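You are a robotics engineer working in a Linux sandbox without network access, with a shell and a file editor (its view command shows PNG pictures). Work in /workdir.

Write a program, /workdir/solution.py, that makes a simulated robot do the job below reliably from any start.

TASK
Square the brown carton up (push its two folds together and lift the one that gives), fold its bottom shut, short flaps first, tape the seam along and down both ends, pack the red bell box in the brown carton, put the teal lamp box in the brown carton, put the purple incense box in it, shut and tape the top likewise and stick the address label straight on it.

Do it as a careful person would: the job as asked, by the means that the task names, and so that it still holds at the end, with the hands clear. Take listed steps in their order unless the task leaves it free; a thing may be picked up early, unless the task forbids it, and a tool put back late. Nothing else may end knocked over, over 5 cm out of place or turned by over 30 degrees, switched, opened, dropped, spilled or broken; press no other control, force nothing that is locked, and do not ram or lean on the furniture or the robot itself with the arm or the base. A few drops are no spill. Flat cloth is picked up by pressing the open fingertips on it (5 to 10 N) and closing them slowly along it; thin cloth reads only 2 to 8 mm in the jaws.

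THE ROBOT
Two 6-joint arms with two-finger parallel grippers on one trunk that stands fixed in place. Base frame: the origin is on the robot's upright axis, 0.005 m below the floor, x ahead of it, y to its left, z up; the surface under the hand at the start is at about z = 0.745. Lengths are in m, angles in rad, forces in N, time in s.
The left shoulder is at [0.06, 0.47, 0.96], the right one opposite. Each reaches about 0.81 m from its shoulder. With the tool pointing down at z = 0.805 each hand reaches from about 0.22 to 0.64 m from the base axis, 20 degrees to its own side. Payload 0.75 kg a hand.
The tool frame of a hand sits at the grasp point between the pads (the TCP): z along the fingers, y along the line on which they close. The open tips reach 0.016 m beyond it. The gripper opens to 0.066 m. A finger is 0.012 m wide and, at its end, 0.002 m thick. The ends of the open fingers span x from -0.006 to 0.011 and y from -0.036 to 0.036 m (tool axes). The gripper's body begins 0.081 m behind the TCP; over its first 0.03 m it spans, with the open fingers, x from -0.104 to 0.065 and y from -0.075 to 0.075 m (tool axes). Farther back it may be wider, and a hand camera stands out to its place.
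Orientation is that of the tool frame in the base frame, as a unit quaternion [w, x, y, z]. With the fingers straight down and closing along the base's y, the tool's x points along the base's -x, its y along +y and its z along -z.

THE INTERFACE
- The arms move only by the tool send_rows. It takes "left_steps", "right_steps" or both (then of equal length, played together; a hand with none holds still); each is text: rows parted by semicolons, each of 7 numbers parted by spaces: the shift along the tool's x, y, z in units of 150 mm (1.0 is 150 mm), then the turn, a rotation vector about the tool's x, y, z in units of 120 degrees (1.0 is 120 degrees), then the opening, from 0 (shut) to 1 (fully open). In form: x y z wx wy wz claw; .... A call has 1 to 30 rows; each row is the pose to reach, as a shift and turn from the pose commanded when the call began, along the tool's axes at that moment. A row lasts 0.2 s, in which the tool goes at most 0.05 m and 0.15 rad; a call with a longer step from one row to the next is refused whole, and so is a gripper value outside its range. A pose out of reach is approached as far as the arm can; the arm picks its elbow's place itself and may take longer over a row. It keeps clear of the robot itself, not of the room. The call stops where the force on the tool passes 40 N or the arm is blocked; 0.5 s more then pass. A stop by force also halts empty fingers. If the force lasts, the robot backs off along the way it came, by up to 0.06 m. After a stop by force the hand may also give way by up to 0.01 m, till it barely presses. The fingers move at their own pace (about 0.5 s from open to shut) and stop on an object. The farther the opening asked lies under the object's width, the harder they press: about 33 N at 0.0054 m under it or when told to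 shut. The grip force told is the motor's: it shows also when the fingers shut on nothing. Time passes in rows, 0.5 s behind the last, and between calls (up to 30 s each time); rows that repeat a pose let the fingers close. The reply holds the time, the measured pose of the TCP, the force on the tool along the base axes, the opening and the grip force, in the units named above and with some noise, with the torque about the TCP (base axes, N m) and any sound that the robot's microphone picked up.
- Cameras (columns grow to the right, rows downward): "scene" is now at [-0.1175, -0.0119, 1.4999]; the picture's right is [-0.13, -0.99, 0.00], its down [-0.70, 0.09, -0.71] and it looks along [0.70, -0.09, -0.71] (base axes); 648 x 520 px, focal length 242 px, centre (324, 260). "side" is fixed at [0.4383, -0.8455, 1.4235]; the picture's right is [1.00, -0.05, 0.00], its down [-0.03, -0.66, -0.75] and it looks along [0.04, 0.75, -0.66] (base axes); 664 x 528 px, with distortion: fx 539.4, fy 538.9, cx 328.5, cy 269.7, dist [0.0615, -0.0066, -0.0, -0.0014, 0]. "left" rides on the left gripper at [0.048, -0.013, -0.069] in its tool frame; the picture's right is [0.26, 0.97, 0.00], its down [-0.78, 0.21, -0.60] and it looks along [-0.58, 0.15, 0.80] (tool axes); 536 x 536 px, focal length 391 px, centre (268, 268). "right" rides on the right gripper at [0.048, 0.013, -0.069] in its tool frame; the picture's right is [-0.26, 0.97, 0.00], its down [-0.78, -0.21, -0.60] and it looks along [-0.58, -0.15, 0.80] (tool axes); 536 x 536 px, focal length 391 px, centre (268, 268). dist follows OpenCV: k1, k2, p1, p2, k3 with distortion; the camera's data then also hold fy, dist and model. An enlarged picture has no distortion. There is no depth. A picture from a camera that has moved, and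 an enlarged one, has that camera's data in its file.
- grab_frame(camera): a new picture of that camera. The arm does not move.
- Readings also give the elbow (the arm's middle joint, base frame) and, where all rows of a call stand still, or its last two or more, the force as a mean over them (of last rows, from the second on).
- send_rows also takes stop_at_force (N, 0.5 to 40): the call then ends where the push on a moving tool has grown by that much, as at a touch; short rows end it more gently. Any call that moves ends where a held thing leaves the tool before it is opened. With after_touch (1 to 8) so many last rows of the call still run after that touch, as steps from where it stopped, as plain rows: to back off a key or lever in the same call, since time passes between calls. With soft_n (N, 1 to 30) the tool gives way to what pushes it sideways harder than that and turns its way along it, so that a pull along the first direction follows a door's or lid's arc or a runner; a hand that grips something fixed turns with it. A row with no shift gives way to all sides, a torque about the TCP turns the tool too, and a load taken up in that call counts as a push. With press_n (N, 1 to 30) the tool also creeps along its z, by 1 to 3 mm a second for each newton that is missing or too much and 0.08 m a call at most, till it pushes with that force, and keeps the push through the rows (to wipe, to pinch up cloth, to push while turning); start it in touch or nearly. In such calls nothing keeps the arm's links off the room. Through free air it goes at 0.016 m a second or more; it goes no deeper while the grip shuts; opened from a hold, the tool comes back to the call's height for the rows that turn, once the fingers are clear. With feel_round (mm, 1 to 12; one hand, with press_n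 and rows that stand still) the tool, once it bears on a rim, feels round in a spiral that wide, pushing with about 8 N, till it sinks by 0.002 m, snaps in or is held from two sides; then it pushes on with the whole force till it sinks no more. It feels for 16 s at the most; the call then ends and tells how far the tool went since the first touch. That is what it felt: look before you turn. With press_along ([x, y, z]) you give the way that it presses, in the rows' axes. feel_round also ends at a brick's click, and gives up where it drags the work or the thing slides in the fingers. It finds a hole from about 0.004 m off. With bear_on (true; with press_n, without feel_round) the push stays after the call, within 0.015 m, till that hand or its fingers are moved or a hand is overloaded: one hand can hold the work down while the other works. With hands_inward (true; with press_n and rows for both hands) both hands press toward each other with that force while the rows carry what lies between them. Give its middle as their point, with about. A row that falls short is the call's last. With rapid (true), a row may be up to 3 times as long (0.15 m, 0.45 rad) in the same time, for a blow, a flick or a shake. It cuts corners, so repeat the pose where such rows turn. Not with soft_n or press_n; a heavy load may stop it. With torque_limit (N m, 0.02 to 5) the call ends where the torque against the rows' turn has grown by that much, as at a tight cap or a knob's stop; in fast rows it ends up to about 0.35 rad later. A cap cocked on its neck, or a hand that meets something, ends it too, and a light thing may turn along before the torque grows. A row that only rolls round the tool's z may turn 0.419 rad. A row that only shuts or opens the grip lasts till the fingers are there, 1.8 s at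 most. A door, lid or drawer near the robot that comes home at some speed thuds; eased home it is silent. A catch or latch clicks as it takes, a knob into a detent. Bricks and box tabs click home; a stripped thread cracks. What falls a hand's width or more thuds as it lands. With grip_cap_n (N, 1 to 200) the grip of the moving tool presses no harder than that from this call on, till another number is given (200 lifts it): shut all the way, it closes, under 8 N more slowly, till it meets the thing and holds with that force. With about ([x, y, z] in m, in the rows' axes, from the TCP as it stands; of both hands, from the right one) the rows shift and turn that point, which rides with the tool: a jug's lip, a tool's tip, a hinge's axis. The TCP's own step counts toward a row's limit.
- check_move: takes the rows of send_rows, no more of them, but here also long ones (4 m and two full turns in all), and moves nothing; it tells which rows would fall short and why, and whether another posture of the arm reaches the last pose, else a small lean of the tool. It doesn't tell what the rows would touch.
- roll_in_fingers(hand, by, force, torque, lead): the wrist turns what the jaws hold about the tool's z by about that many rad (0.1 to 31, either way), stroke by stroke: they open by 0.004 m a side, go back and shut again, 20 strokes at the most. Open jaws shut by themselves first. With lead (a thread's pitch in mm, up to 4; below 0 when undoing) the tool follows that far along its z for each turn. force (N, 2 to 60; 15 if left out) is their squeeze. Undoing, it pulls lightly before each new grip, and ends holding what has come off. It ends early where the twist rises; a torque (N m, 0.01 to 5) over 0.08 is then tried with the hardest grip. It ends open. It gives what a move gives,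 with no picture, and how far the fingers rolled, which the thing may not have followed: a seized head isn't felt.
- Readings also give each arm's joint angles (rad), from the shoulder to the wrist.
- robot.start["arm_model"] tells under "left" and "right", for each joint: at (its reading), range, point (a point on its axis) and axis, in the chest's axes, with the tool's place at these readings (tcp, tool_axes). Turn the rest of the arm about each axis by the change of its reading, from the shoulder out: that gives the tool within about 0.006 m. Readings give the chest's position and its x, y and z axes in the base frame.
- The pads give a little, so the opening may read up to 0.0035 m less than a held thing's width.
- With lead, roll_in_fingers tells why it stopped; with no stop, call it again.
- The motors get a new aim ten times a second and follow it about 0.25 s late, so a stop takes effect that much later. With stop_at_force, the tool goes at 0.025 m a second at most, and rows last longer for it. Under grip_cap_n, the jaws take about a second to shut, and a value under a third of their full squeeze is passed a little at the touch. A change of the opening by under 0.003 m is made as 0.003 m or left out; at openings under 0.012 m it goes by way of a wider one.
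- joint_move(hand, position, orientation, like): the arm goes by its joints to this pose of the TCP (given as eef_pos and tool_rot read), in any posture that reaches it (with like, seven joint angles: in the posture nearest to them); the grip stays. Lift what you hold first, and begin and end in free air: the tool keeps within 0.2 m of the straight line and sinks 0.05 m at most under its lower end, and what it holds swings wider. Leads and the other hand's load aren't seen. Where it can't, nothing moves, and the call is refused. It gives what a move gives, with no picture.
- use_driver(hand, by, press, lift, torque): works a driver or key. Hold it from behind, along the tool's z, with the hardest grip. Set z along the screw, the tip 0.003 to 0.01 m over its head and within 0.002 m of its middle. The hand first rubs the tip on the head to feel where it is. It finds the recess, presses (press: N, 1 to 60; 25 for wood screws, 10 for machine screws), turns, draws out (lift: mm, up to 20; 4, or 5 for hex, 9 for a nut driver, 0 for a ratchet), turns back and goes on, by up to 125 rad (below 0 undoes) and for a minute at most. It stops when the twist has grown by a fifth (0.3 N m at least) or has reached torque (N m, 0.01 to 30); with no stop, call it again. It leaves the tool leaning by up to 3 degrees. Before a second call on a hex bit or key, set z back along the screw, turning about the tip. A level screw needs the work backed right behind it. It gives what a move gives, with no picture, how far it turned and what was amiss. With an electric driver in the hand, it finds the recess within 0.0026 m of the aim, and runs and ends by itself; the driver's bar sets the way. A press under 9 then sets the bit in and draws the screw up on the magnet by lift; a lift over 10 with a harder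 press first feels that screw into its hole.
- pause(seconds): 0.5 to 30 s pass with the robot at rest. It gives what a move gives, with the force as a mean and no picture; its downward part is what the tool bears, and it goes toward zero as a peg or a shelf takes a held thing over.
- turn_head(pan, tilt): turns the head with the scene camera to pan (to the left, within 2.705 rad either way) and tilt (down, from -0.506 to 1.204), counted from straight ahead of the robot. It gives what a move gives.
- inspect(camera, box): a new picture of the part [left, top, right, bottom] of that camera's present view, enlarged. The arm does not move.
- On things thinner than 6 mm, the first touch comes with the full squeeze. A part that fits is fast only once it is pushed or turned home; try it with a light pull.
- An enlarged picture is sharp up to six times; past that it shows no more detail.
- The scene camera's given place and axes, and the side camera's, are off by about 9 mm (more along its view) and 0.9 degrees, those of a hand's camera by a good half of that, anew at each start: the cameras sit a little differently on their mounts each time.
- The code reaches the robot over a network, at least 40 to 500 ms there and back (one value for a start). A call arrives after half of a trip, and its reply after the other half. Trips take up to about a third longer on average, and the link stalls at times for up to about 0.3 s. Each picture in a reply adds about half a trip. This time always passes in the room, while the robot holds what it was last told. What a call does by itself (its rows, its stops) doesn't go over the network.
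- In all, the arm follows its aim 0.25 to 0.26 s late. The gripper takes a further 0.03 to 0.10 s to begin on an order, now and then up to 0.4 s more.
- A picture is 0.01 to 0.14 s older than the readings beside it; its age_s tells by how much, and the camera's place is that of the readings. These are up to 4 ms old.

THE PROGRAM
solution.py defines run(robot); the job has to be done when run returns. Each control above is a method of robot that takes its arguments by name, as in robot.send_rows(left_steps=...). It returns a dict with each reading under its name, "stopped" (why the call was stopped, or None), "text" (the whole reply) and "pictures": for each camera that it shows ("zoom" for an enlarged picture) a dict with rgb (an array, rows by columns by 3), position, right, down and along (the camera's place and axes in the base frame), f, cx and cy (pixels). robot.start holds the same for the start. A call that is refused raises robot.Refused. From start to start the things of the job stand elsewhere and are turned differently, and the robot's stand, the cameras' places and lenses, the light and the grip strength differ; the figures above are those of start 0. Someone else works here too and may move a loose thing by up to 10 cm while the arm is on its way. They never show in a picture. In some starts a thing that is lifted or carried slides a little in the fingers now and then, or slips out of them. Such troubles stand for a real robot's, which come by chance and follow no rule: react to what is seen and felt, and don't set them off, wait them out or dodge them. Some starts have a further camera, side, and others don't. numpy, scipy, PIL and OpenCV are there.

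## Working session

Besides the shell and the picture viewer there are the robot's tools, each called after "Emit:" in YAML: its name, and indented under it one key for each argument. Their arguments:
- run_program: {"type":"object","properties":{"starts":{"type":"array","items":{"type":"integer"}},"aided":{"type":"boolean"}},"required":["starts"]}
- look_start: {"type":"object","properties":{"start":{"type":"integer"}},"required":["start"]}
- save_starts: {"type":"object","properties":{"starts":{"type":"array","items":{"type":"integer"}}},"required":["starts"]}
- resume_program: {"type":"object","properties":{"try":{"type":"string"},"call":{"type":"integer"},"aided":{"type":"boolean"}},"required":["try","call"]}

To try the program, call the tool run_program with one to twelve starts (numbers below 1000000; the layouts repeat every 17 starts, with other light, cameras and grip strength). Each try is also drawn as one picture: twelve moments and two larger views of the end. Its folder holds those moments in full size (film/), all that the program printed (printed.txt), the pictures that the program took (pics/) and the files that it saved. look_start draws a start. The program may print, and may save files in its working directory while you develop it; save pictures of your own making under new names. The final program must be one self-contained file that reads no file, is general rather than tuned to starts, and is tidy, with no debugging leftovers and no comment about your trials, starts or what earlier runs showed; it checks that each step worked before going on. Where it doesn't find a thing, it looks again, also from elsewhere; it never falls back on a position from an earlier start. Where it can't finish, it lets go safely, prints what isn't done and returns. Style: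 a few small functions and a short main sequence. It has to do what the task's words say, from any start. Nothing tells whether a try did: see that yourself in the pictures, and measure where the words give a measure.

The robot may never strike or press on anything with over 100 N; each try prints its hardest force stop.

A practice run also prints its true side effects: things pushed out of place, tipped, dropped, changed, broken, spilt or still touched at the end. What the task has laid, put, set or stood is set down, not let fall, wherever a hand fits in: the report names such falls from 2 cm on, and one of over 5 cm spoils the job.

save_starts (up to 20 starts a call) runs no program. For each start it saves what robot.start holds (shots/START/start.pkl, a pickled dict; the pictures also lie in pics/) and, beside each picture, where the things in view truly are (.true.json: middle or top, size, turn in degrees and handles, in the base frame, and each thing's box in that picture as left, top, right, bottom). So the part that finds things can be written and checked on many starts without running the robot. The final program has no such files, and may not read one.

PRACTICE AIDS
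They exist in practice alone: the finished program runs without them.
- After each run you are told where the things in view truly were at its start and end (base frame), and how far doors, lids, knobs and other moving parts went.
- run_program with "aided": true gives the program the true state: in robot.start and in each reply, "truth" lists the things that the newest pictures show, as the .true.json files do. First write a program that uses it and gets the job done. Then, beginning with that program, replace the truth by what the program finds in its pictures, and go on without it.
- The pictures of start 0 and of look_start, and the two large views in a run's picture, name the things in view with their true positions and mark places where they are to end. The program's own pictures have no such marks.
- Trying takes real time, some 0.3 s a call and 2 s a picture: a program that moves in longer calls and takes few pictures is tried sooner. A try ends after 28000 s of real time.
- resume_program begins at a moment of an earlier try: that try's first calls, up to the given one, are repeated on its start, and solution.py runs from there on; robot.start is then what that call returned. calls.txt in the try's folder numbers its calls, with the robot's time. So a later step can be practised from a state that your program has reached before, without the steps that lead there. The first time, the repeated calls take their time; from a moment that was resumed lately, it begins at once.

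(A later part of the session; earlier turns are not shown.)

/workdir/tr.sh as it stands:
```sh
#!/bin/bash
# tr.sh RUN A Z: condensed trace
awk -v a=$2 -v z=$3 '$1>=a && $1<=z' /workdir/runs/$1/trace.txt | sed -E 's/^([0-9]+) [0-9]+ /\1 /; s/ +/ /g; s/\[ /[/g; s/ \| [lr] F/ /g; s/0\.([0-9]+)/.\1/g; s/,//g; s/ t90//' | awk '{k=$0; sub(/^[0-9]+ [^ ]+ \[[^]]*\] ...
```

```bash
cd /workdir && sed -n '431,$p' dev/stages.py; cp dev/stub.py solution.py; cat dev/stub.py dev/rec.py
```

```text
    show_gun(body)
    body.check(arm.width > 0.012, "the tape gun is not in the hand")
    side, = body.find("tape gun in the hand", lambda side: gun_shape(side.turned(X, -90)), (arm.pose @ arm.gun).turned(X, 90), 0.02, 20)
    carry(arm, side.turned(X, -90).within(arm.pose))
    arm.held = arm.width / JAWS


def pried(arm):
    """By how many degrees a wall twists the gun, which shows in how far it pries the jaws apart."""
    return np.interp(arm.width - arm.held * JAWS, (0, 0.003, 0.01), (0, 10.5, 28))


def swung_gun(arm, swing):
    return arm.gun.shifted(0.038, 0, 0, -pried(arm) * np.trunc(swing / 60)).shifted(-0.038, 0)


def rolling(body, tilt, u, height, swing, pace, push=(0, 0)):
    """The roller in the seam's plane, with the gun's nose swung toward the carton's right end, where it strays in a weak grip."""
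    top, gun = body.top, swung_gun(body.right, swing)
    stray = np.interp(body.right.strength, (21, 29), (0.012, -0.002)) * (swing > 50)
    R = rot(top.u, -tilt) @ rot(top.v, -swing) @ frame(-top.v, top.u) @ gun.R.T
    return Way(top.at(u, -stray, height + CARD / 2) - R @ gun.at(*ROLLER), R, 0, pace, push[0] * top.u + push[1] * Z)


def roll(body, *rows, tilt=0):
    """Lead the roller, and count how often tape is heard to come off the roll."""
    before = body.heard.count("rip")
    body.go(body.right, *[rolling(body, tilt, *row) for row in rows])
    return body.heard.count("rip") - before if body.robot else np.inf


def tape_right_half(body, tilt):
    """Press the roller on the right end till the tape takes, which may shift the carton, and roll up and on to the middle."""
    arm, swing = body.right, -66 if body.lower == SHUT else -72
    roll(body, (0.22, 0.04, -20, FAST), (WALL + 0.02, -0.04, swing, STEADY), (WALL + 0.002, -0.04, swing, SLOW), tilt=tilt)
    for force in np.array([7.5, 10, 14]) * np.interp(arm.strength, (21, 31), (0.72, 1)):
        if roll(body, (WALL, -0.04, swing, SLOW, (-force, 0)), tilt=tilt) or body.heard:
            break
    for _ in range(2):
        if roll(body, (WALL, -0.002, -74, 0.0025, (-force - 0.5, 0)), tilt=tilt):
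            break
    body.top = body.top.shifted(min(0, (arm.pose @ swung_gun(arm, swing)).shifted(*ROLLER).within(body.top).p[0] - WALL), 0)
    roll(body, (WALL, 0.012, -73, 0.0025, (-4, 0)), (WALL + 0.005, 0.036, -60, SLOW), tilt=tilt)
    rips = len(body.heard) + roll(body, (0.11, 0.026, -2, STEADY))
    return rips >= 2 and roll(body, *[(u, ROLLER_RADIUS, -2, 0.0025, (0, -9)) for u in (0.11, 0)]) >= 4


def tape_left_end(body, stance):
    """The left hand presses on the far flap while the roller bites into the left end till the tape takes, and goes down."""
    (tilt, u, yaw, pitch), top = stance, body.top
    press = tips(top.at(u, 0.066, 0.004), aimed(rot(Z, -yaw) @ top.u, pitch) @ rot(Z, -30), 0, SLOW, -17 * Z)
    above = press.moved(0.03 * Z + 0.01 * (top.v - top.u))
    roll(body, (-END, 0.024, 0, SLOW))
    roll(body, (-WALL, 0.026, 35, STEADY), (-WALL - 0.008, 0.008, 56, STEADY), tilt=tilt)
    body.visit(body.left, [above, press])
    bite, stuck = 0.003, 0
    for depth in (0.007, 0.035):
        whole, bite = "snap" not in body.heard, bite + 0.002
        for _ in range(18):
            twist = pried(body.right)
            rips = roll(body, (bite - WALL, 0.0004 * twist - depth, 67 + 150 * bite + min(0.7 * twist, 7), 0.002), tilt=tilt)
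            if rips or twist > 25:
                break
            bite += 0.003 if pried(body.right) < 2.5 else 0.001
        stuck += whole and rips > 0
    roll(body, (-WALL - 0.004, -depth, 66, 0.002), tilt=tilt)
    body.go(body.left, above)
    body.park(body.left)
    return stuck == 2


def tear_off(body):
    """The stretched arm cannot lift the gun: its wrist tears the tape and swings the weight inward, before shoulder and elbow follow."""
    arm = body.right
    turns = [(0, 0, 0, 0, 0), (30, 0, 0, 0, 0), (30, -45, 0, 0, -1), (30, -60, -8, -2, 4), (20, -60, -8, -7, 4),
             (10, -60, -8, -15, 6), (5, -45, -4, -28, 8), (0, -30, 0, -27, 20)]
    tilt, yaw, *joints = np.radians(np.vstack([np.linspace(a, b, 13) for a, b in zip(turns, turns[1:])])).T
    wrist = arm.chain(arm.target + np.transpose(joints) @ np.eye(6)[:3])[4]
    R = turn(np.outer(yaw, Z)) @ turn(np.outer(tilt, body.top.u)) @ arm.goal.R
    body.turn_joints(arm, np.clip(arm.angles(wrist + HAND * R[..., 2], R, arm.target), LOWEST + 0.04, HIGHEST - 0.04))
    roll(body, (0.1, 0.13, 0, STEADY))


def tape_left_half(body):
    body.go(body.left, body.left.goal.moved(0.04 * Z - 0.03 * body.top.u))
    body.park(body.left)
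    rips = sum(roll(body, (u + 0.0035 * pried(body.right), ROLLER_RADIUS, -2, 0.0025, (0, -9))) for u in (-0.08, -0.106))
    ended = body.best(tape_left_end, itertools.product((0, -6, 6, -12, 12), (-0.07, -0.085), (35, 43, 27), (38, 30)))
    tear_off(body)
    return rips >= 4 and ended


def lay_tape(body):
    """Lay one unbroken strip up the right end, along the seam and down the left end, while the left hand holds the flaps."""
    for _ in range(5):
        find_held_gun(body)
        if abs(slid(body.right)) > 0.012:
            for step in (return_gun, take_gun, find_held_gun):
                step(body)
        find_standing(body, body.top, FOLDED)
        body.heard = []
        if body.best(tape_right_half, (0, 4, 8, 12), 0.002) and tape_left_half(body):
            return
        body.together([[arm.goal.moved(0.06 * Z, STEADY) for arm in body.arms]])
        show_gun(body)
        hold_shut(body)
    raise Failed("the tape does not take")


def lower_gun(body, twist):
    arm, grasp = body.right, on_handle(body.gun.shifted(0.005 - slid(body.right), 0), twist, 0)
    hanging = arm.load
    carry(arm, held_gun(25))
    arm.load = np.vstack([hanging, arm.load])
    body.enter(arm, [grasp.moved(0.2 * Z), grasp])
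    arm.load = np.zeros((0, 4))
    body.go(arm, grasp.moved(0.08 * Z, STEADY), grasp.moved(0.003 * Z, SLOW))
    arm.weight = 0.0
    body.go(arm, grasp._replace(grip=0.8).moved(0.1 * Z, STEADY))


def return_gun(body):
    """Lay the gun back on its board, and draw it into its place if it has come down beside it."""
    def draw(body, twist):
        grasp, home = on_handle(gun, twist, 0.8), on_handle(body.gun, twist, 0.8)
        body.visit(body.right, [grasp.moved(0.1 * Z), grasp, home._replace(grip=0), home.moved(0.1 * Z, STEADY)])

    body.best(lower_gun, TWISTS)
    gun, = find_gun(body, body.gun)
    if max(norm(gun.at(u, 0) - body.gun.at(u, 0)) for u in (0, 0.2)) > 0.025:
        body.best(draw, TWISTS)
        gun, = find_gun(body, body.gun)
    body.blocks.update(gun_blocks(gun))
    find_standing(body, body.top, FOLDED)


def seal(body):
    for step in (fold_flaps, take_gun, lay_tape, return_gun):
        step(body)


# ---------------------------------------------------------------- packing

ASIDE = 0.13


def draw_near(body, place, height):
    """The left hand presses on one end of a long item that is out of its grasp, and draws that end near. Gives the likely place."""
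    def draw(body, stance):
        first, last = (tips(item.at(-0.05, 0.013, height + 0.004), rot(Z, stance[0]) @ aimed(place.u, stance[1] + more), 0, 0.004, push)
                       for item, more, push in [(place, 0, -5 * Z), (drawn, 14, -5 * Z - 2 * drawn.v)])
        body.visit(body.left, [first.moved(0.04 * Z), first, last, last.moved(0.05 * Z, STEADY)])

    drawn = place.shifted(0.06, 0, 0, 33).shifted(-0.06, 0)
    body.best(draw, [(yaw, pitch) for pitch in (60, 54, 48, 42, 35) for yaw in (45, 55, 68)])
    return drawn


def pick(body, arm, item, found, grasps, further):
    """Take an item by the best of some grasps (rise, quarter turn, pitch) and go on through further waypoints."""
    def plan(found, grasp):
        (place, height), (rise, quarter, pitch) = found, grasp
        length, width, _ = 2 * item_shape(item, *found)[0][2]
        bite = 0.85 * height - 0.011 + rise
        held = place.shifted(0, 0, bite, quarter * (length == width))
        way = tips(held.p, aimed(arm.side * held.u, pitch), min(1, (width + 0.014) / JAWS), SLOW)
        return [way.moved(0.05 * Z), way, *further(way._replace(grip=0), bite, pitch, height)]

    def hover(*found):
        grasp = body.choose(lambda double, grasp: double.visit(getattr(double, arm.name), plan(found, grasp)), grasps, 0.009)
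        body.enter(arm, plan(found, grasp))
        return grasp

    found, grasp = approach(partial(find_item, body, item), found, hover)
    ways = plan(found, grasp)
    body.go(arm, *ways[:2])
    body.open(arm, 0, 12)
    for carrying in ([], [way for way in ways if not way.grip]):
        body.go(arm, *carrying)
        if body.robot and arm.width < 0.03:
            grasps.remove(grasp)
            raise Failed(f"the {item.name} is not in the hand")
    body.go(arm, *[way for way in ways[2:] if way.grip])


def pass_on(body, item, guess, grasps):
    """The left hand brings an item from the board to where the right hand reaches it."""
    def further(grasp, bite, pitch, _):
        down = tips(relay.at(0, 0, bite), aimed(relay.u, pitch), 0, SLOW)
        return [grasp.moved(0.09 * Z, STEADY), down.moved(0.1 * Z, STEADY), down, down._replace(grip=1).moved(0.06 * Z, STEADY)]

    def bring(body):
        pick(body, body.left, item, found, grasps, further)

    relay, found = relay_place(body), find_item(body, item, guess)
    for _ in range(2 if item.size[0] > JAWS else 0):
        if body.left.reach(found[0].p, aimed(found[0].u, 55)) > FARTHEST - 0.02 and body.rehearse(bring) < 0.0045:
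            found = find_item(body, item, draw_near(body, *found))
    bring(body)
    body.park(body.left)


def put_in(body, item):
    """The right hand sets an item down in the carton, leaning so that the item comes to stand near a long wall."""
    top = body.top

    def further(grasp, bite, pitch, height):
        R = rot(top.u, item.lean) @ aimed(-top.u, pitch)
        down = tips(top.at(item.slot, 0.104 * R[:, 2] @ top.v + 0.004 * np.sign(item.lean), bite + 0.017 - 2 * HALF), R, 0, SLOW)
        free = down._replace(grip=min(1, (2 * item_shape(item, top, height)[0][2][1] + 0.009) / JAWS))
        return [grasp.moved(0.21 * Z, STEADY), down.moved(0.2 * Z, STEADY), down.moved(0.04 * Z, STEADY), down,
                free.moved(0.05 * Z, SLOW), free.moved(0.17 * Z, STEADY)]

    pick(body, body.right, item, find_item(body, item, relay_place(body)), [(0, 0, pitch) for pitch in (66, 70, 62)], further)
    body.park(body.right)


def relay_place(body):
    return body.top.shifted(-0.235, 0, body.board.p[2] - body.top.p[2])


def pack(body):
    def at_right_end(top, gap):
        return tips(top.at(END + gap, 0, -0.014), aimed(rot(Z, body.angle - 90) @ -top.u, 38), 1, SLOW)

    for item in ITEMS:
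        middle, axes, half = body.blocks.pop(item)
        rises, quarters = ((0, 0.007), (0, 90)) if item.size[0] < JAWS else ((0,), (0,))
        grasps = list(itertools.product(rises, quarters, (60, 68, 64, 55, 50, 42, 35)))
        body.insist(body.left, pass_on, item, Place(middle - half[2] * Z, axes), grasps)
        body.insist(body.right, put_in, item)
        find_standing(body, body.top, OPEN)
    push_home(body, body.right, at_right_end)
    find_standing(body, body.spot, OPEN)


# ---------------------------------------------------------------- label

def on_label(point, direction, pitch, grip=0):
    return tips(point, aimed(direction, pitch) @ rot(Z, 90), grip, SLOW)


def peel_label(body, flap):
    """The left hand peels the label off the feeder by its free end and lays its other end on a flap."""
    label, = body.find("address label", feeder_shape, body.board.shifted(*LABEL), 0.05, 15)
    grasp, held = (on_label(label.at(0, -0.044), label.v, 50, grip) for grip in (0.4, 0))
    ways = [grasp.moved(0.04 * (Z - label.v)), grasp.moved(-0.025 * label.v, SLOW), grasp]
    ways += [held.moved(up * Z + ahead * label.v, 0.004) for up, ahead in [(0.02, 0), (0.05, 0.01), (0.08, 0.025), (0.15, 0.05)]]
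    ways += [on_label(flap.at(u, 0, height), flap.u, 40) for u, height in [(-0.015, 0.13), (-0.015, 0.08), (-0.037, 0.045), (-0.05, 0.022)]]
    body.visit(body.left, ways)


def dab_label(body, flap):
    """The right hand dabs the label down from its far end on, and the left lets go half way."""
    left, right = body.arms
    dabs = [tips(flap.at(u, 0), aimed(-flap.u, 60), 0.5, SLOW, -8 * Z) for u in np.linspace(0.048, -0.048, 7)]
    ways = [way for dab in dabs for way in (dab.moved(0.015 * Z, STEADY), dab, dab.moved(0.015 * Z, STEADY))]
    body.enter(right, [ways[0].moved(0.04 * Z), *ways])
    body.go(right, *ways[:8])
    body.open(left, 0.15)
    body.go(left, left.goal.moved(-0.03 * flap.u, 0.004), left.goal.moved(0.06 * (Z - flap.u)))
    body.park(left)
    body.go(right, *ways[8:], ways[-1].moved(0.05 * Z))
    body.park(right)


def stick_label(body):
    """Stick the label along the near flap, beside the seam."""
    flap = body.top.shifted(0, -SIDE / 2, 0.002)
    for _ in range(3):
        body.insist(body.left, peel_label, flap)
        dab_label(body, flap)
        if body.sees(label_shape, flap.turned(Z, 90), 0.03, 5):
            return
        body.check(body.sees(label_shape, body.board.shifted(*LABEL), 0.03, 15), "the label does not lie straight on its flap")
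    raise Failed("the label stays on its feeder")


# ---------------------------------------------------------------- the job

JOB = [("find the things", survey), ("open the carton", square), ("square it up", set_square), ("shut and tape its bottom", seal),
       ("turn it over", turn_upright), ("pack the three boxes", pack), ("shut and tape its top", seal), ("stick the label on", stick_label)]


def let_go(body):
    """Put back what the hands hold and draw them clear."""
    with suppress(Failed, body.robot.Refused):
        if body.right.weight:
            body.best(lower_gun, TWISTS)
    for arm in body.arms:
        with suppress(Failed, body.robot.Refused):
            body.withdraw(arm)


def run(robot):
    body = Worker(robot)
    for done, (_, step) in enumerate(JOB):
        try:
            step(body)
        except (Failed, robot.Refused) as trouble:
            let_go(body)
            print(f"Stopped: {trouble}. Not done: {', '.join(name for name, _ in JOB[done:])}.")
            return
    print("The carton is packed, taped and labelled.")
import sys; sys.path.insert(0,'/workdir/dev')
from rec import *
def run(robot): drive(robot)
"""Record / replay robot replies, stage-wise resume (practice only)."""
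import pickle,os,time,copy,traceback,glob,sys
import numpy as np
from stages import *
import sight,stages,core
Arm.taken=None; Arm.strength=0
np.set_printoptions(precision=4, suppress=True, linewidth=200)
def log(*a):
    with open('log.txt','a') as f: print(*a,file=f)
class Rec:
    def __init__(s,robot,n=0):
        s.robot,s.start,s.Refused,s.n,s.truth=robot,robot.start,robot.Refused,n,{}; s.f=open('replies.pkl','wb'); s.keep('start',{},s.start)
    def keep(s,name,k,r):
        if s.f: pickle.dump((name,k,r),s.f); s.f.flush()
        s.time=r.get('time_s',getattr(s,'time',0))
        for t in r.get('truth') or []: s.truth[t['name']]=dict(t,n=s.n)
    time=0
    def __getattr__(s,name):
        if name.startswith('_'): raise AttributeError(name)
        def f(**k):
            try: r=getattr(s.robot,name)(**k)
            except s.Refused as e: log(f'[{s.n}] REFUSED',name,e); raise
            s.n+=1; s.keep(name,k,r)
            extra=[l for l in r['text'].split('\n') if not l.startswith(('left_','right_','chest','head pan','time_s','left joints allow','right joints allow','taken','stops so far','stopped in')) and 'of its own' not in l]
            if extra and all('heard: rip' in x and 'snap' not in x for x in extra) and not r['stopped']: extra=[]
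            if extra or r['stopped']: log(f'[{s.n}] {where()}:',r['stopped'] or '',*extra)
            if 'left_eef_pos' in r:
                with open('trace.txt','a') as g: print(s.n,round(s.time),where(),*[f"| {a[0]} F{np.round(r[a+'_wrist_force']).astype(int)} w{r[a+'_width']*1000:.0f}" for a in ('left','right')],s.parts(),file=g)
            return r
        return f
    def parts(s):
        c=s.truth.get('brown carton')
        return (f"{c['centre']} y{c['yaw']} t{c['tilt']} " if c and c['n']==s.n else '')+' '.join(''.join(w[0] for w in k.split()[2:])+f"={t['now']:.0f}" for k,t in sorted(s.truth.items()) if 'now' in t and t['n']==s.n and abs(t['now'])>1.5 and k[13:] not in('back wall','right wall'))
def where():
    return '/'.join(f'{x.name}:{x.lineno}' for x in [x for x in traceback.extract_stack() if 'stages' in x.filename and x.name[0]!='<'][-1:])
class Tape:
    Refused=KeyError
    def __init__(s,run):
        s.all=[]; f=open(f'/workdir/runs/{run}/replies.pkl','rb')
        try:
            while 1: s.all.append(pickle.load(f))
        except EOFError: pass
        s.start=s.all[0][2]; s.i=0
    def __getattr__(s,name):
        if name.startswith('_'): raise AttributeError(name)
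        def f(**k):
            pic=lambda n:n in('inspect','grab_frame')
            if pic(name):
                s.i+=1
                while not pic(s.all[s.i][0]): s.i+=1
                return s.all[s.i][2]
            while s.i+1<len(s.all) and not pic(s.all[s.i+1][0]): s.i+=1
            return next(r for n,_,r in s.all[s.i::-1] if not pic(n))
        return f
def az(P): return np.degrees(np.arctan2(P.R[1,0],P.R[0,0]))
def draw(view,blocks,hiders,name,edges=None):
    im=np.ascontiguousarray(view.rgb[...,::-1]); o,sp,n=outline(view,blocks,hiders)
    for p in view.pixels(on_blocks(blocks,o,sp)): cv2.circle(im,tuple((p*16).astype(int).tolist()),10,(255,0,0),-1,cv2.LINE_AA,4)
    os.makedirs(os.path.dirname(name),exist_ok=True); cv2.imwrite(name,im)
def instrument(R):
    rf,fd,ch=Worker.fit,Worker.find,Body.choose; last={}
    def refine(b,view,shape,*a,**k):
        out=rf(b,view,shape,*a,**k); last['s']=last.get('s',[])+[round(float(out[1]),2)]
        if len(a)>3 or k: draw(view,shape(*out[0]),[],f'p/{R.n:03d}.png')
        return out
    def find(b,name,shape,guess,*a,**k):
        if not b.robot: return fd(b,name,shape,guess,*a,**k)
        last['s']=[]
        try: out=fd(b,name,shape,guess,*a,**k)
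        except Failed: log(f'[{R.n}] NOT FOUND',name,last['s']); raise
        P=out[0]; d=P.within(guess); t=R.truth.get({'tape gun':'red tape gun','tape gun in the hand':'red tape gun'}.get(name,'brown carton' if 'carton' in name else name)); err=''
        if t and t['n']>=R.n-2:
            G=getattr(b,'gauge',BASE); c=G.at(*np.ravel(t.get('handles') or t['centre'])); e=P.p-c
            if 'standing' in name:
                far=WIDE*rot(Z,out[1] if len(out)<3 else b.angle)@X+[0,CARD/2,0]; e=min((P.at(*s*far[:2],-HALF)-c for s in(1,-1)),key=norm)
            err=f"err{(e*1000).round().astype(int)[:3 if 'hand' in name or 'standing' in name else 2]} {(az(P)-az(G)-t['yaw']+45)%90-45:.0f}"
        log(f'[{R.n}] {name}',last['s'],f'moved{(d.p*1000).round().astype(int)[:2]} {az(d):.0f}',*[round(float(x),3 if x<1 else 1) for x in out[1:]],err,R.parts().split(' t')[-1] if 'carton' in name else '')
        return out
    def choose(b,step,options,*a):
        t=time.process_time(); o=ch(b,step,options,*a)
        if b.robot:
            P=o if isinstance(o,Place) else None
            log('   chose',getattr(step,'func',step).__name__,(P.within(b.board).p[:2].round(2),round(az(P.within(b.board))),'az',round(az(P))) if P else [x for x in o if not isinstance(x,Place)] if isinstance(o,tuple) else o,'room',round(1000*b.rehearse(step,o)),f'cpu {time.process_time()-t:.0f}')
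        return o
    def calibrate(b,mat):
        M=sight.calibrate(b,mat); c=R.truth.get('brown carton')
        if c:
            w=R.truth.get('brown carton right wall'); d=np.subtract(w['centre'],c['centre']) if w else rot(Z,c['yaw'])@X
            b.gauge=M@BASE.within(Place(np.r_[c['centre'][:2],M.p[2]],rot(Z,np.degrees(np.arctan2(d[1],d[0]))))); log('   gauge',((M.p-c['centre']+.00175*Z)*1000).round(1),round(az(b.gauge),2),(1000*b.left.stand).round(),(1000*b.right.stand).round())
        return M
    rl=stages.roll
    def roll(b,*rows,**k):
        n=rl(b,*rows,**k)
        if b.robot and (n or len(rows[-1])>4 or rows[-1][3]==.002): log(f'[{R.n}] rips',n,gun_truth(b,R))
        return n
    stages.roll=roll
    al=Body.allow
    def allow(b,arm,p,Rr,q):
        if b.robot and arm.room(p,Rr,q)<0.0:
            r=arm.reach(p,Rr); m=q-arm.offsets; j=np.minimum(m-LOWEST,HIGHEST-m).min(0)
            d={'far':FARTHEST-.01*arm.weight-r.max(),'near':r.min()-NEAREST,f'q{j.argmin()}':0.1*j.min()-0.003,'jerk':0.1*(0.9-np.abs(np.diff(q,axis=0,prepend=q[:1])).max())}
            log('   TIGHT',where(),arm.name,*[f'{k} {1000*v:.0f}' for k,v in d.items() if v<0])
        al(b,arm,p,Rr,q)
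    Body.allow=allow
    Worker.fit,Worker.find,Body.choose,stages.calibrate=refine,find,choose,calibrate
STEPS=['survey','square','set_square','fold_flaps','take_gun','lay_tape','return_gun','turn_upright','pack','fold_flaps','take_gun','lay_tape','return_gun','stick_label']
def state_file(robot):
    t=robot.start.get('time_s',1e9); s=os.getcwd().split('_')[-1]
    if t<1: return None
    return min(sorted(glob.glob(f'/workdir/runs/*_{s}/state_*_t*.pkl'))[::-1],key=lambda f:abs(float(f[:-4].split('_t')[-1])-t))
def drive(robot,last=99):
    resume=state_file(robot)
    if resume: log('resume',resume[14:],robot.start.get('time_s'))
    if resume:
        k,n,state=pickle.load(open(resume,'rb')); R=Rec(robot,n); instrument(R)
        b=Worker.__new__(Worker); b.angle=2; b.__dict__.update(state); b.robot=R; b.blocks.update(gun_blocks(b.gun) if 'gun' in b.blocks and 'roll' not in b.blocks else {})
    else: k=0; R=Rec(robot); instrument(R); b=Worker(R)
    for i in range(k,min(last+1,len(STEPS))):
        pickle.dump((i,R.n,{a:v for a,v in b.__dict__.items() if a!='robot'}),open(f'state_{i}_{R.n}_t{R.time:.1f}.pkl','wb'))
        log(f'== {i} {STEPS[i]} call {R.n} t={R.time:.0f}')
        try: getattr(stages,STEPS[i])(b)
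        except Exception as e:
            log('FAILED',repr(e),' < '.join(f'{x.name}:{x.lineno}' for x in traceback.extract_tb(e.__traceback__)[::-1] if 'rec.py' not in x.filename),R.parts()); break
        b.wait(0.5)
    else: pickle.dump((i+1,R.n,{a:v for a,v in b.__dict__.items() if a!='robot'}),open(f'state_{i+1}_{R.n}_t{R.time:.1f}.pkl','wb')); log(f'== end call {R.n} t={R.time:.0f}')
    return b
def restore(robot):
    k,n,state=pickle.load(open(state_file(robot),'rb')); R=Rec(robot,n); instrument(R)
    b=Worker.__new__(Worker); b.__dict__.update(state); b.robot=R; return b,R
def gun_truth(b,R):
    """true roller place/swing in the carton's axes, and what the arm believes"""
    t=R.truth['red tape gun']; G,top=b.gauge,b.top; h=(G.at(*t['handles'][0])-top.p)@top.R; d=(G.at(*t['centre'])-top.p)@top.R-h; a=np.arctan2(d[0],-d[2])-np.arctan2(17,93.5)
    q=h+.234*np.array([np.sin(a),0,-np.cos(a)])-.033*np.array([np.cos(a),0,np.sin(a)]); q[1]+=2.5*(d[1]-.0005)
    P=(b.right.pose@b.right.gun); g=P.shifted(*ROLLER).within(top); f=lambda x:','.join(str(round(1000*y)) for y in x)
    return f"fk {f(g.p)} {np.degrees(np.arctan2(g.u[0],-g.u[2])):.0f} true {f(q)} {np.degrees(a):.0f} dh {f(h-P.within(top).p)} w{1000*b.right.width:.1f}"
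def at(robot,run,k,n):
    """worker with the state of step k, the arms as they are now"""
    _,_,st=pickle.load(open(glob.glob(f'/workdir/runs/{run}/state_{k}_*')[0],'rb')); R=Rec(robot,n); instrument(R)
    b=Worker.__new__(Worker); b.__dict__.update(st); b.robot=R
    for a in b.arms: a.read(robot.start); a.grip=min(1,a.width/JAWS); a.halt(); b.settle(a)
    return b,R
```

Emit:
run_program:
  starts: [77,78,84]
  aided: true

```text
start 77: the program ran to its end; ended at 1719 s after 568 calls; force stops 2, the hardest at 42 N; side effects: none; picture: runs/111_start77/film.png
truly, at the start (base frame, m): brown carton middle [0.419, -0.1, 0.742], turned -97.0 degrees; red bell box middle [0.601, 0.188, 0.79], turned -102.0 degrees; brown carton inside top [0.375, -0.094, 0.829], turned -97.0 degrees; teal lamp box middle [0.58, 0.09, 0.782], turned -102.0 degrees; purple incense box middle [0.674, 0.121, 0.77], turned -102.0 degrees; address label middle [0.454, 0.169, 0.828], turned -102.0 degrees; label feeder middle [0.479, 0.163, 0.79], turned -102.0 degrees; brown carton front bottom flap middle [0.326, -0.088, 0.742], turned to 0.0 degrees (shut 90.0, open 0.0); brown carton back bottom flap middle [0.304, -0.256, 0.752], turned to 0.0 degrees (shut 90.0, open 0.0); brown carton left bottom flap middle [0.334, -0.053, 0.749], turned to 0.0 degrees (shut 90.0, open 0.0); brown carton back wall middle [0.397, -0.268, 0.752], turned to 178.0 degrees (shut 90.0, open 0.0); brown carton left wall middle [0.424, -0.065, 0.749], turned to 2.0 degrees (shut 90.0, open 0.0); brown carton right bottom flap middle [0.304, -0.291, 0.745], turned to -0.0 degrees (shut 90.0, open 0.0); brown carton right wall middle [0.393, -0.303, 0.745], turned to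 2.0 degrees (shut 90.0, open 0.0); order board middle [0.547, 0.149, 0.746], turned -102.0 degrees; brown carton front top flap middle [0.512, -0.112, 0.742], turned to 0.0 degrees (shut 90.0, open 0.0)
truly, at the end (base frame, m): brown carton middle [0.495, -0.088, 0.793], turned -70.0 degrees; red bell box middle [0.451, -0.048, 0.785], turned -160.0 degrees; brown carton inside top [0.414, -0.118, 0.748], turned -70.0 degrees; teal lamp box middle [0.472, -0.106, 0.774], turned -160.0 degrees; purple incense box middle [0.372, -0.103, 0.765], turned -70.0 degrees; address label middle [0.371, -0.129, 0.845], turned -158.0 degrees; brown carton right top flap middle [0.44, -0.194, 0.839], turned to 91.2 degrees (shut 90.0, open 0.0); brown carton right wall middle [0.456, -0.235, 0.793], turned to 88.3 degrees (shut 90.0, open 0.0); brown carton back top flap middle [0.374, -0.137, 0.843], turned to 90.2 degrees (shut 90.0, open 0.0); brown carton front top flap middle [0.455, -0.103, 0.843], turned to 90.2 degrees (shut 90.0, open 0.0); red tape gun middle [0.356, -0.562, 0.781], turned 2.0 degrees; label feeder middle [0.48, 0.163, 0.79], turned -102.0 degrees
truly, parts that move: brown carton front bottom flap turns from 90 (shut) to 0 (open) degrees: 0 at the start, -0.4 to 90.3 on the way, 90 at the end; brown carton back bottom flap turns from 90 (shut) to 0 (open) degrees: 0 at the start, -7.9 to 90.3 on the way, 90 at the end; brown carton left bottom flap turns from 90 (shut) to 0 (open) degrees: 0 at the start, 0 to 106 on the way, 89.7 at the end; brown carton back wall turns from 90 (shut) to 0 (open) degrees: 178 at the start, 45 to 178 on the way, 91.7 at the end; brown carton left wall turns from 90 (shut) to 0 (open) degrees: 2 at the start,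 2 to 135 on the way, 88.3 at the end; brown carton right bottom flap turns from 90 (shut) to 0 (open) degrees: -0 at the start, -0 to 149.1 on the way, 89.7 at the end; brown carton right wall turns from 90 (shut) to 0 (open) degrees: 2 at the start, 2 to 135 on the way, 88.3 at the end; brown carton front top flap turns from 90 (shut) to 0 (open) degrees: 0 at the start, -0.6 to 90.3 on the way, 90.2 at the end

start 78: the program ran to its end; ended at 705 s after 197 calls; force stops 4, the hardest at 41 N; side effects: none; picture: runs/111_start78/film.png
truly, at the start (base frame, m): brown carton middle [0.395, -0.15, 0.743], turned -69.0 degrees; red bell box middle [0.482, 0.181, 0.791], turned -88.0 degrees; brown carton inside top [0.354, -0.166, 0.83], turned -69.0 degrees; teal lamp box middle [0.485, 0.081, 0.783], turned -88.0 degrees; purple incense box middle [0.568, 0.133, 0.771], turned -88.0 degrees; address label middle [0.343, 0.127, 0.828], turned -88.0 degrees; brown carton front bottom flap middle [0.308, -0.184, 0.743], turned to 0.0 degrees (shut 90.0, open 0.0); brown carton left bottom flap middle [0.299, -0.15, 0.75], turned to 0.0 degrees (shut 90.0, open 0.0); brown carton left wall middle [0.382, -0.117, 0.75], turned to 2.0 degrees (shut 90.0, open 0.0); label feeder middle [0.369, 0.128, 0.791], turned -88.0 degrees; brown carton back bottom flap middle [0.369, -0.342, 0.753], turned to 0.0 degrees (shut 90.0, open 0.0); brown carton back wall middle [0.456, -0.308, 0.753], turned to 178.0 degrees (shut 90.0, open 0.0); brown carton left top flap middle [0.466, -0.085, 0.75], turned to 0.0 degrees (shut 90.0, open 0.0); brown carton front top flap middle [0.483, -0.116, 0.743], turned to 0.0 degrees (shut 90.0, open 0.0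); brown carton back top flap middle [0.544, -0.275, 0.753], turned to 0.0 degrees (shut 90.0, open 0.0); order board middle [0.438, 0.13, 0.747], turned -88.0 degrees
truly, at the end (base frame, m): brown carton middle [0.459, -0.157, 0.878], turned -59.0 degrees; red bell box middle [0.482, 0.181, 0.791], turned -88.0 degrees; brown carton inside top [0.533, -0.111, 0.922], turned -59.0 degrees; teal lamp box middle [0.487, 0.107, 0.783], turned -88.0 degrees; purple incense box middle [0.568, 0.134, 0.771], turned -88.0 degrees; address label middle [0.343, 0.127, 0.828], turned -88.0 degrees; brown carton right bottom flap middle [0.598, -0.217, 0.968], turned to -0.2 degrees (shut 90.0, open 0.0); brown carton front bottom flap middle [0.459, -0.157, 0.972], turned to 0.2 degrees (shut 90.0, open 0.0); brown carton right wall middle [0.598, -0.217, 0.878], turned to 88.4 degrees (shut 90.0, open 0.0); brown carton back bottom flap middle [0.608, -0.07, 0.972], turned to 1.2 degrees (shut 90.0, open 0.0); red tape gun middle [0.43, -0.55, 0.782], turned 12.0 degrees; brown carton left bottom flap middle [0.47, -0.008, 0.968], turned to -1.4 degrees (shut 90.0, open 0.0); brown carton front top flap middle [0.46, -0.156, 0.784], turned to 1.3 degrees (shut 90.0, open 0.0); tape gun board middle [0.466, -0.542, 0.747], turned -78.0 degrees; brown carton back wall middle [0.609, -0.07, 0.878], turned to 91.6 degrees (shut 90.0, open 0.0)
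truly, parts that move: brown carton front bottom flap turns from 90 (shut) to 0 (open) degrees: 0 at the start, 0 to 0.2 on the way, 0.2 at the end; brown carton left bottom flap turns from 90 (shut) to 0 (open) degrees: 0 at the start, -1.4 to 0 on the way, -1.4 at the end; brown carton left wall turns from 90 (shut) to 0 (open) degrees: 2 at the start, 2 to 135 on the way, 88.4 at the end; brown carton back bottom flap turns from 90 (shut) to 0 (open) degrees: 0 at the start, -17.7 to 1.6 on the way, 1.2 at the end; brown carton back wall turns from 90 (shut) to 0 (open) degrees: 178 at the start, 45 to 178 on the way, 91.6 at the end; brown carton left top flap turns from 90 (shut) to 0 (open) degrees: 0 at the start, 0 to 5.6 on the way, 1.5 at the end; brown carton front top flap turns from 90 (shut) to 0 (open) degrees: 0 at the start, 0 to 9.6 on the way, 1.3 at the end; brown carton back top flap turns from 90 (shut) to 0 (open) degrees: 0 at the start, -2.7 to 1 on the way, 1 at the end

start 84: the program ran to its end; ended at 1635 s after 545 calls; force stops 0; side effects: none; picture: runs/111_start84/film.png
truly, at the start (base frame, m): brown carton middle [0.333, -0.19, 0.742], turned -94.0 degrees; red bell box middle [0.463, 0.121, 0.79], turned -95.0 degrees; brown carton inside top [0.289, -0.187, 0.829], turned -94.0 degrees; teal lamp box middle [0.456, 0.021, 0.782], turned -95.0 degrees; purple incense box middle [0.544, 0.065, 0.77], turned -95.0 degrees; address label middle [0.32, 0.082, 0.828], turned -95.0 degrees; label feeder middle [0.346, 0.08, 0.79], turned -95.0 degrees; brown carton back top flap middle [0.415, -0.367, 0.752], turned to 0.0 degrees (shut 90.0, open 0.0); brown carton back wall middle [0.321, -0.36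, 0.752], turned to 178.0 degrees (shut 90.0, open 0.0); brown carton front top flap middle [0.427, -0.197, 0.742], turned to 0.0 degrees (shut 90.0, open 0.0); order board middle [0.415, 0.075, 0.746], turned -95.0 degrees; brown carton right top flap middle [0.408, -0.401, 0.745], turned to -0.0 degrees (shut 90.0, open 0.0); brown carton left top flap middle [0.426, -0.162, 0.749], turned to 0.0 degrees (shut 90.0, open 0.0); brown carton right wall middle [0.318, -0.395, 0.745], turned to 2.0 degrees (shut 90.0, open 0.0); brown carton left wall middle [0.336, -0.155, 0.749], turned to 2.0 degrees (shut 90.0, open 0.0); brown carton back bottom flap middle [0.227, -0.353, 0.752], turned to 0.0 degrees (shut 90.0, open 0.0)
truly, at the end (base frame, m): brown carton middle [0.426, -0.143, 0.793], turned -61.0 degrees; red bell box middle [0.377, -0.111, 0.785], turned -62.0 degrees; brown carton inside top [0.35, -0.185, 0.748], turned -61.0 degrees; teal lamp box middle [0.406, -0.166, 0.774], turned -152.0 degrees; purple incense box middle [0.309, -0.178, 0.765], turned -62.0 degrees; address label middle [0.308, -0.201, 0.846], turned -151.0 degrees; brown carton right top flap middle [0.388, -0.257, 0.84], turned to 89.9 degrees (shut 90.0, open 0.0); brown carton right wall middle [0.41, -0.295, 0.793], turned to 87.8 degrees (shut 90.0, open 0.0); lantern plinth middle [0.788, -0.336, 1.425], turned -95.0 degrees; brown carton back top flap middle [0.314, -0.211, 0.843], turned to 90.2 degrees (shut 90.0, open 0.0); brown carton front top flap middle [0.388, -0.164, 0.843], turned to 90.2 degrees (shut 90.0, open 0.0); lantern parts board middle [0.818, -0.338, 1.361], turned -95.0 degrees; brown carton back wall middle [0.277, -0.232, 0.793], turned to 92.2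 degrees (shut 90.0, open 0.0); brown carton right bottom flap middle [0.388, -0.257, 0.746], turned to 89.7 degrees (shut 90.0, open 0.0); brown carton left top flap middle [0.315, -0.118, 0.84], turned to 89.9 degrees (shut 90.0, open 0.0)
truly, parts that move: brown carton back top flap turns from 90 (shut) to 0 (open) degrees: 0 at the start, -0.3 to 90.3 on the way, 90.2 at the end; brown carton back wall turns from 90 (shut) to 0 (open) degrees: 178 at the start, 45 to 178 on the way, 92.2 at the end; brown carton front top flap turns from 90 (shut) to 0 (open) degrees: 0 at the start, -2.8 to 90.3 on the way, 90.2 at the end; brown carton right top flap turns from 90 (shut) to 0 (open) degrees: -0 at the start, -0 to 150.2 on the way, 89.9 at the end; brown carton left top flap turns from 90 (shut) to 0 (open) degrees: 0 at the start, 0 to 100.6 on the way, 89.9 at the end; brown carton right wall turns from 90 (shut) to 0 (open) degrees: 2 at the start, 2 to 135 on the way, 87.8 at the end; brown carton left wall turns from 90 (shut) to 0 (open) degrees: 2 at the start, 2 to 135 on the way, 87.8 at the end; brown carton back bottom flap turns from 90 (shut) to 0 (open) degrees: 0 at the start, -3.7 to 90.3 on the way, 90 at the end
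```

```bash
cd /workdir; cat runs/111_start78/log.txt | cut -c1-260
```

```text
== 0 survey call 6 t=3
[15] teal lamp box [0.76] moved[-33 -15] 2 0.06 err[0 2] -0 
[16] order board [0.78] moved[ 0 -3] -0  
[17] flat carton [0.67] moved[  4 -17] 20 err[-4  2] 0 0 
   gauge [ 0.1 -4.   0.6] -0.06 [-3.  1.  0.] [ 2. -2. -0.]
[87] order board [0.64] moved[6 1] -0  
[88] red bell box [0.97] moved[-51 -36] -0 0.075 err[-3  0] -1 
[89] teal lamp box [0.94] moved[ 49 -34] 0 0.06 err[-1  0] -1 
[90] purple incense box [1.0] moved[ 0 50] 1 0.036 err[-1  0] 0 
[91] tape gun [0.75] moved[  7 -13] 11 err[  6 -13] 0 
== 1 square call 92 t=343
   chose push_open [0.1, 16, 0] room 14 cpu 0
[98] lying carton [0.72] moved[ 1 -2] 0 3.6 err[-1 -1] 0 0 lw=2
[115] lying carton [0.64] moved[94  3] 1 88.1 err[-3  7] 0 0 lw=93
== 2 set_square call 116 t=425
   chose work_at (array([ 0.27, -0.06]), 21, 'az', -68) room 13 cpu 0
[117] lying carton [0.66] moved[1 0] -0 88.3 err[-2  6] 0 0 lw=93
   chose stand_up [0, -30] room 31 cpu 0
[126] stand_up:189: stopped in row 11 (right hand): the force on the tool passed its limit at 40 N (the readings are from after the stop); the commanded pose is now the measured one
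[128] stand_up:189: stopped (right hand): the force on the tool passed its limit at 40 N (the readings are from after the stop); the commanded pose is now the measured one stopped (right hand): the force on the tool passed its limit at 40 N (the readings are f
[129] stand_up:189: stopped in row 2 (right hand): the force on the tool passed its limit at 41 N (the readings are from after the stop); the commanded pose is now the measured one
[131] stand_up:189: stopped (right hand): the force on the tool passed its limit at 40 N (the readings are from after the stop); the commanded pose is now the measured one stopped (right hand): the force on the tool passed its limit at 40 N (the readings are f
[152] NOT FOUND standing carton [0.37, 0.43, 0.49, 0.42]
[167] NOT FOUND lying carton [0.41, 0.45, 0.41]
[182] NOT FOUND lying carton [0.42, 0.44, 0.51]
[197] NOT FOUND lying carton [0.43, 0.47, 0.44]
FAILED Failed('the lying carton is not to be seen') find:311 < find_lying:16 < stand_at:197 < stand_by:225 < insist:327 < set_square:234 [0.459, -0.157, 0.878] y-59.0 t90 
```

View /workdir/runs/111_start78/film.png

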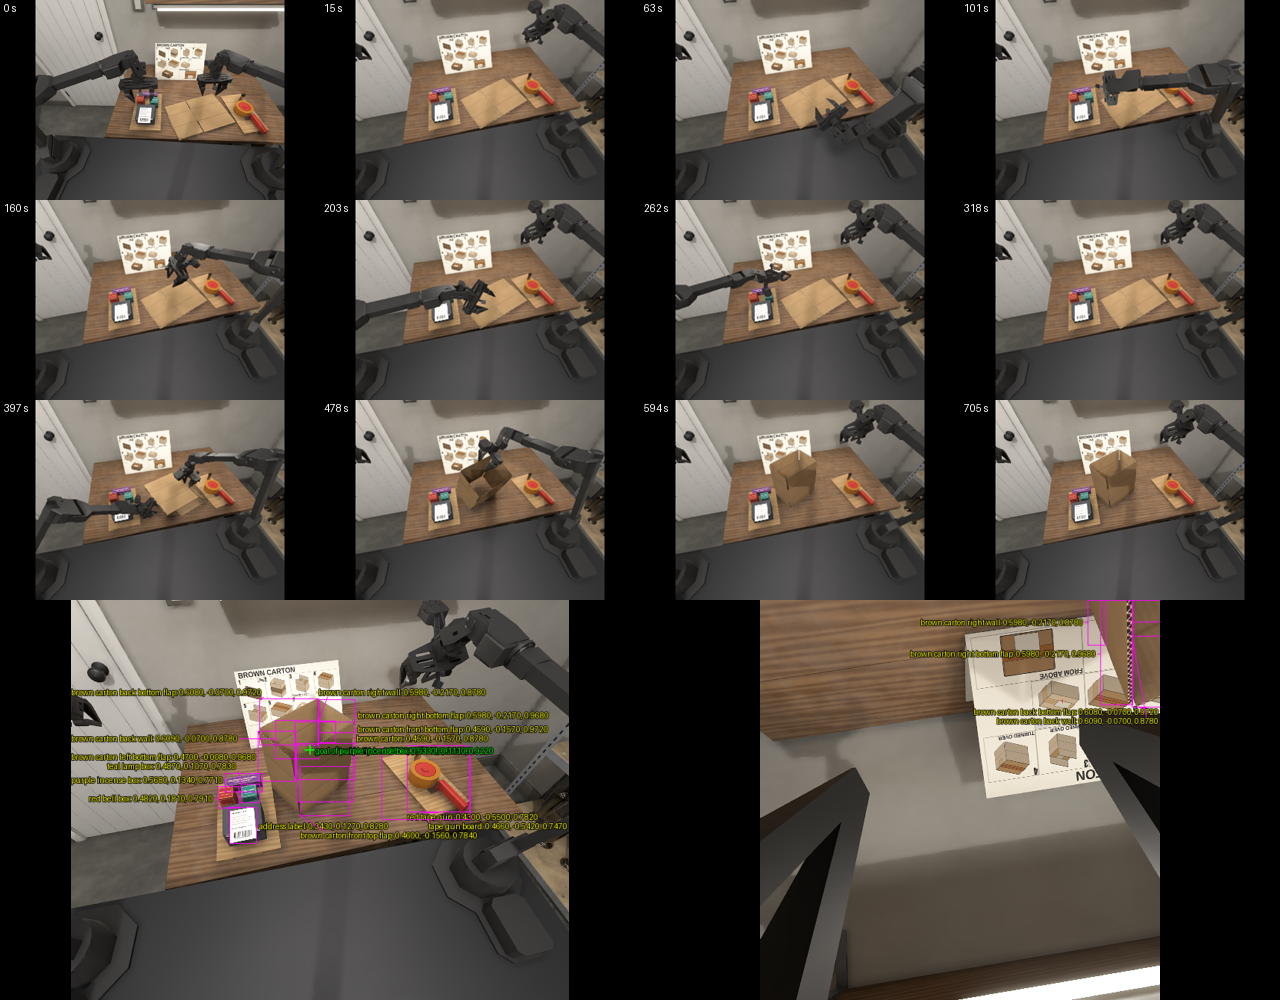

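```bash
cd /workdir && ./tr.sh 111_start78 115 135; ls runs/111_start78/film; ls runs/110_start78/film runs/110_start78/pics | tail -30; cat /tmp/w/su.py
```

```text
116 [12 -4 6] w66 [12 1 6] w46 [.458 -.31 .743] y-68.0 t0 lw=93
118 stand_up:189 [11 -2 7] w66 [11 1 6] w66 [.458 -.31 .743] y-68.0 t0 lw=93
119 stand_up:189 [12 -2 6] w66 [7 -4 6] w66 [.458 -.31 .743] y-68.0 t0 
120 stand_up:189 [11 -3 6] w66 [-5 5 3] w66 [.458 -.31 .743] y-68.0 t0 lw=93
123 stand_up:189 [11 -3 7] w66 [-6 0 8] w66 [.48 -.283 .743] y-63.0 t0 lw=97
124 stand_up:189 [11 -3 6] w66 [-4 1 5] w2 [.479 -.284 .744] y-63.0 t0 lw=94
125 stand_up:189 [11 -3 6] w66 [-9 -3 14] w4 [.375 -.192 .853] y-64.0 t60 bbf=-10 ftf=8 ltf=3 lw=112
126 stand_up:189 [2 0 0] w66 [-5 -4 -2] w3 [.382 -.186 .862] y-67.0 t63 bbf=-18 ftf=8 ltf=4 lw=121
128 stand_up:189 [1 0 1] w66 [-5 -4 -2] w3 [.383 -.186 .864] y-67.0 t64 bbf=-17 ftf=7 ltf=4 lw=122
129 stand_up:189 [1 -1 1] w66 [-4 -4 -1] w3 [.384 -.186 .864] y-68.0 t65 bbf=-16 btf=-2 ftf=9 ltf=5 lw=124
130 stand_up:189 [9 -2 5] w66 [-4 -3 -1] w3 [.384 -.186 .865] y-68.0 t65 bbf=-16 btf=-2 ftf=9 ltf=5 lw=123
131 stand_up:189 [1 1 0] w66 [-3 -4 0] w3 [.384 -.186 .865] y-68.0 t65 bbf=-15 btf=-3 ftf=10 ltf=6 lw=123
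132 stand_up:189 [1 0 1] w66 [-5 -4 0] w66 [.392 -.183 .871] y-66.0 t67 bbf=-4 btf=-2 ftf=3 ltf=4 lw=121
133 stand_up:189 [0 0 0] w66 [14 7 3] w66 [.385 -.184 .866] y-62.0 t67 bbf=2 ftf=3 lw=91
134 stand_up:191 [1 0 0] w66 [13 4 4] w66 [.459 -.157 .878] y-59.0 
00_0s.png
01_15s.png
02_63s.png
03_101s.png
04_160s.png
05_203s.png
06_262s.png
07_318s.png
08_397s.png
09_478s.png
10_594s.png
11_705s.png
093_left.json
093_left.png
097_left.json
097_left.png
101_left.json
101_left.png
104_left.json
104_left.png
111_zoom.json
111_zoom.png
112_zoom.json
112_zoom.png
113_zoom.json
113_zoom.png
114_zoom.json
114_zoom.png
115_zoom.json
115_zoom.png
122_zoom.json
122_zoom.png
141_zoom.json
141_zoom.png
142_zoom.json
142_zoom.png
143_zoom.json
143_zoom.png
161_zoom.json
161_zoom.png
162_zoom.json
162_zoom.png
import sys; sys.path.insert(0,'/workdir/dev')
from plan import *
b=saved('109_start67',2); spot=Place(b.board.at(.27,-.04,2*HALF+FLAP),rot(Z,-68)); goal=spot.shifted(-0.02,0); m=b.mat
for du in (0,-0.02,-0.04,-0.06):
  b.mat=m.shifted(du,0); b.work=lying_shape(b.mat,b.angle); print(du,end=' ')
  for off in (0,0.05,-0.025,-0.05): print('|',off,*[f'{s}:{max(-9,round(1000*b.rehearse(stand_up,(goal,off,s))))}' for s in (14,28,-15,38,-30) if abs(off-.0016*s)<.08],end=' ')
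  print()
```

```bash
cd /workdir && ./odd.sh 111_start77 | grep -v "^\[1[0-5]\] " | cut -c1-220; ./odd.sh 111_start84 | grep -v "^\[1[0-5]\] " | cut -c1-220; grep -h chose runs/111_start77/log.txt;  grep -h chose runs/111_start84/log.txt
```

```text
## 111_start77
[17] flat [0.79] moved[-5 -37] 5 err[-16 10] -0 0
[226] tape gun in the hand [0.46, 0.5, 0.6] moved[1 7] -3 err[-32 -12 8] 3
[239] standing [0.76] moved[7 -14] -8 40.0 46.5 err[0 0 2] -0 90 bbf=53 fbf=53 lw=88
[248] tape gun in the hand [0.28, 0.74] moved[17 -39] 26 err[4 -2 1] -5
[285] lower_gun:547: stopped in row 24 (right hand): 42 N
[287] lower_gun:547: stopped (right hand): 40 N stopped (right hand): 40 N
[309] lying [0.71] moved[3 0] -2 90.8 err[-1 -5] 0 180
0:6 1:93 2:117 3:150 4:200 5:221 6:281 7:292 8:322 9:424 10:472 11:496 12:533 13:542 end:568
## 111_start84
[17] flat [0.92] moved[-4 -29] 0 err[-17 3] -0 0
[140] standing [0.78] moved[20 -2] 1 78.4 err[0 1 -2] 0 90 btf=2
[276] tape gun [0.84] moved[22 -5] -0 err[0 0] -0
[294] lying [0.79] moved[16 -5] 0 91.0 err[-1 -2] -0 180
[450] tape gun [0.87] moved[22 -5] -0 err[0 0] -0
[499] roll:458: heard: rip, snap, rip
[516] tape gun [0.85] moved[17 -2] -1 err[0 0] 0
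0:6 1:92 2:126 3:158 4:208 5:229 6:269 7:278 8:308 9:398 10:445 11:469 12:509 13:518 end:545
   chose push_open [0.1, 16, 0] room 12 cpu 0
   chose work_at (array([ 0.3 , -0.07]), 30, 'az', -72) room 9 cpu 10
   chose stand_up [0.05, -15] room 9 cpu 0
   chose <lambda> 45 room 11 cpu 0
   chose <lambda> 0 room 15 cpu 0
   chose tape_right_half 0 room 45 cpu 0
   chose tape_right_half 0 room 4 cpu 0
   chose tape_left_end [-12, -0.085, 27, 30] room 5 cpu 0
   chose lower_gun 0 room 29 cpu 0
   chose work_at (array([ 0.3 , -0.06]), 34, 'az', -68) room 8 cpu 28
   chose turn_by (array([ 0.32, -0.  ]), 10, 'az', -92) room 28 cpu 0
   chose stand_up [0, 14] room 31 cpu 0
   chose <lambda> [0, 90, 60] room 14 cpu 0
   chose <lambda> [0, 0, 66] room 41 cpu 0
   chose <lambda> [0.007, 90, 60] room 9 cpu 0
   chose <lambda> [0, 0, 66] room 44 cpu 0
   chose draw [55, 42] room 15 cpu 0
   chose draw [45, 60] room 10 cpu 0
   chose <lambda> [0, 0, 55] room 10 cpu 0
   chose <lambda> [0, 0, 66] room 40 cpu 0
   chose <lambda> 34 room 17 cpu 0
   chose <lambda> 0 room 15 cpu 0
   chose <lambda> 0 room 20 cpu 0
   chose tape_right_half 0 room 10 cpu 0
   chose tape_left_end [0, -0.07, 35, 38] room 8 cpu 1
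   chose lower_gun 0 room 27 cpu 0
   chose push_open [0.1, 16, 15] room 9 cpu 8
   chose work_at (array([ 0.27, -0.04]), 27, 'az', -68) room 12 cpu 1
   chose stand_up [0, 14] room 16 cpu 0
   chose <lambda> 40 room 12 cpu 0
   chose <lambda> 0 room 20 cpu 0
   chose tape_right_half 0 room 29 cpu 0
   chose tape_left_end [0, -0.07, 35, 38] room 25 cpu 0
   chose lower_gun 0 room 60 cpu 0
   chose work_at (array([ 0.27, -0.04]), 35, 'az', -60) room 10 cpu 38
   chose turn_by (array([ 0.32, -0.  ]), 10, 'az', -85) room 19 cpu 0
   chose stand_up [0, 14] room 26 cpu 0
   chose <lambda> [0, 0, 60] room 25 cpu 0
   chose <lambda> [0, 0, 66] room 36 cpu 0
   chose <lambda> [0, 90, 68] room 13 cpu 0
   chose <lambda> [0, 0, 66] room 26 cpu 0
   chose <lambda> [0, 0, 60] room 11 cpu 0
   chose <lambda> [0, 0, 66] room 49 cpu 0
   chose <lambda> 40 room 17 cpu 0
   chose <lambda> 0 room 20 cpu 0
   chose <lambda> 0 room 20 cpu 0
   chose tape_right_half 0 room 10 cpu 0
   chose tape_left_end [12, -0.07, 43, 38] room 10 cpu 1
   chose lower_gun 0 room 60 cpu 0
```

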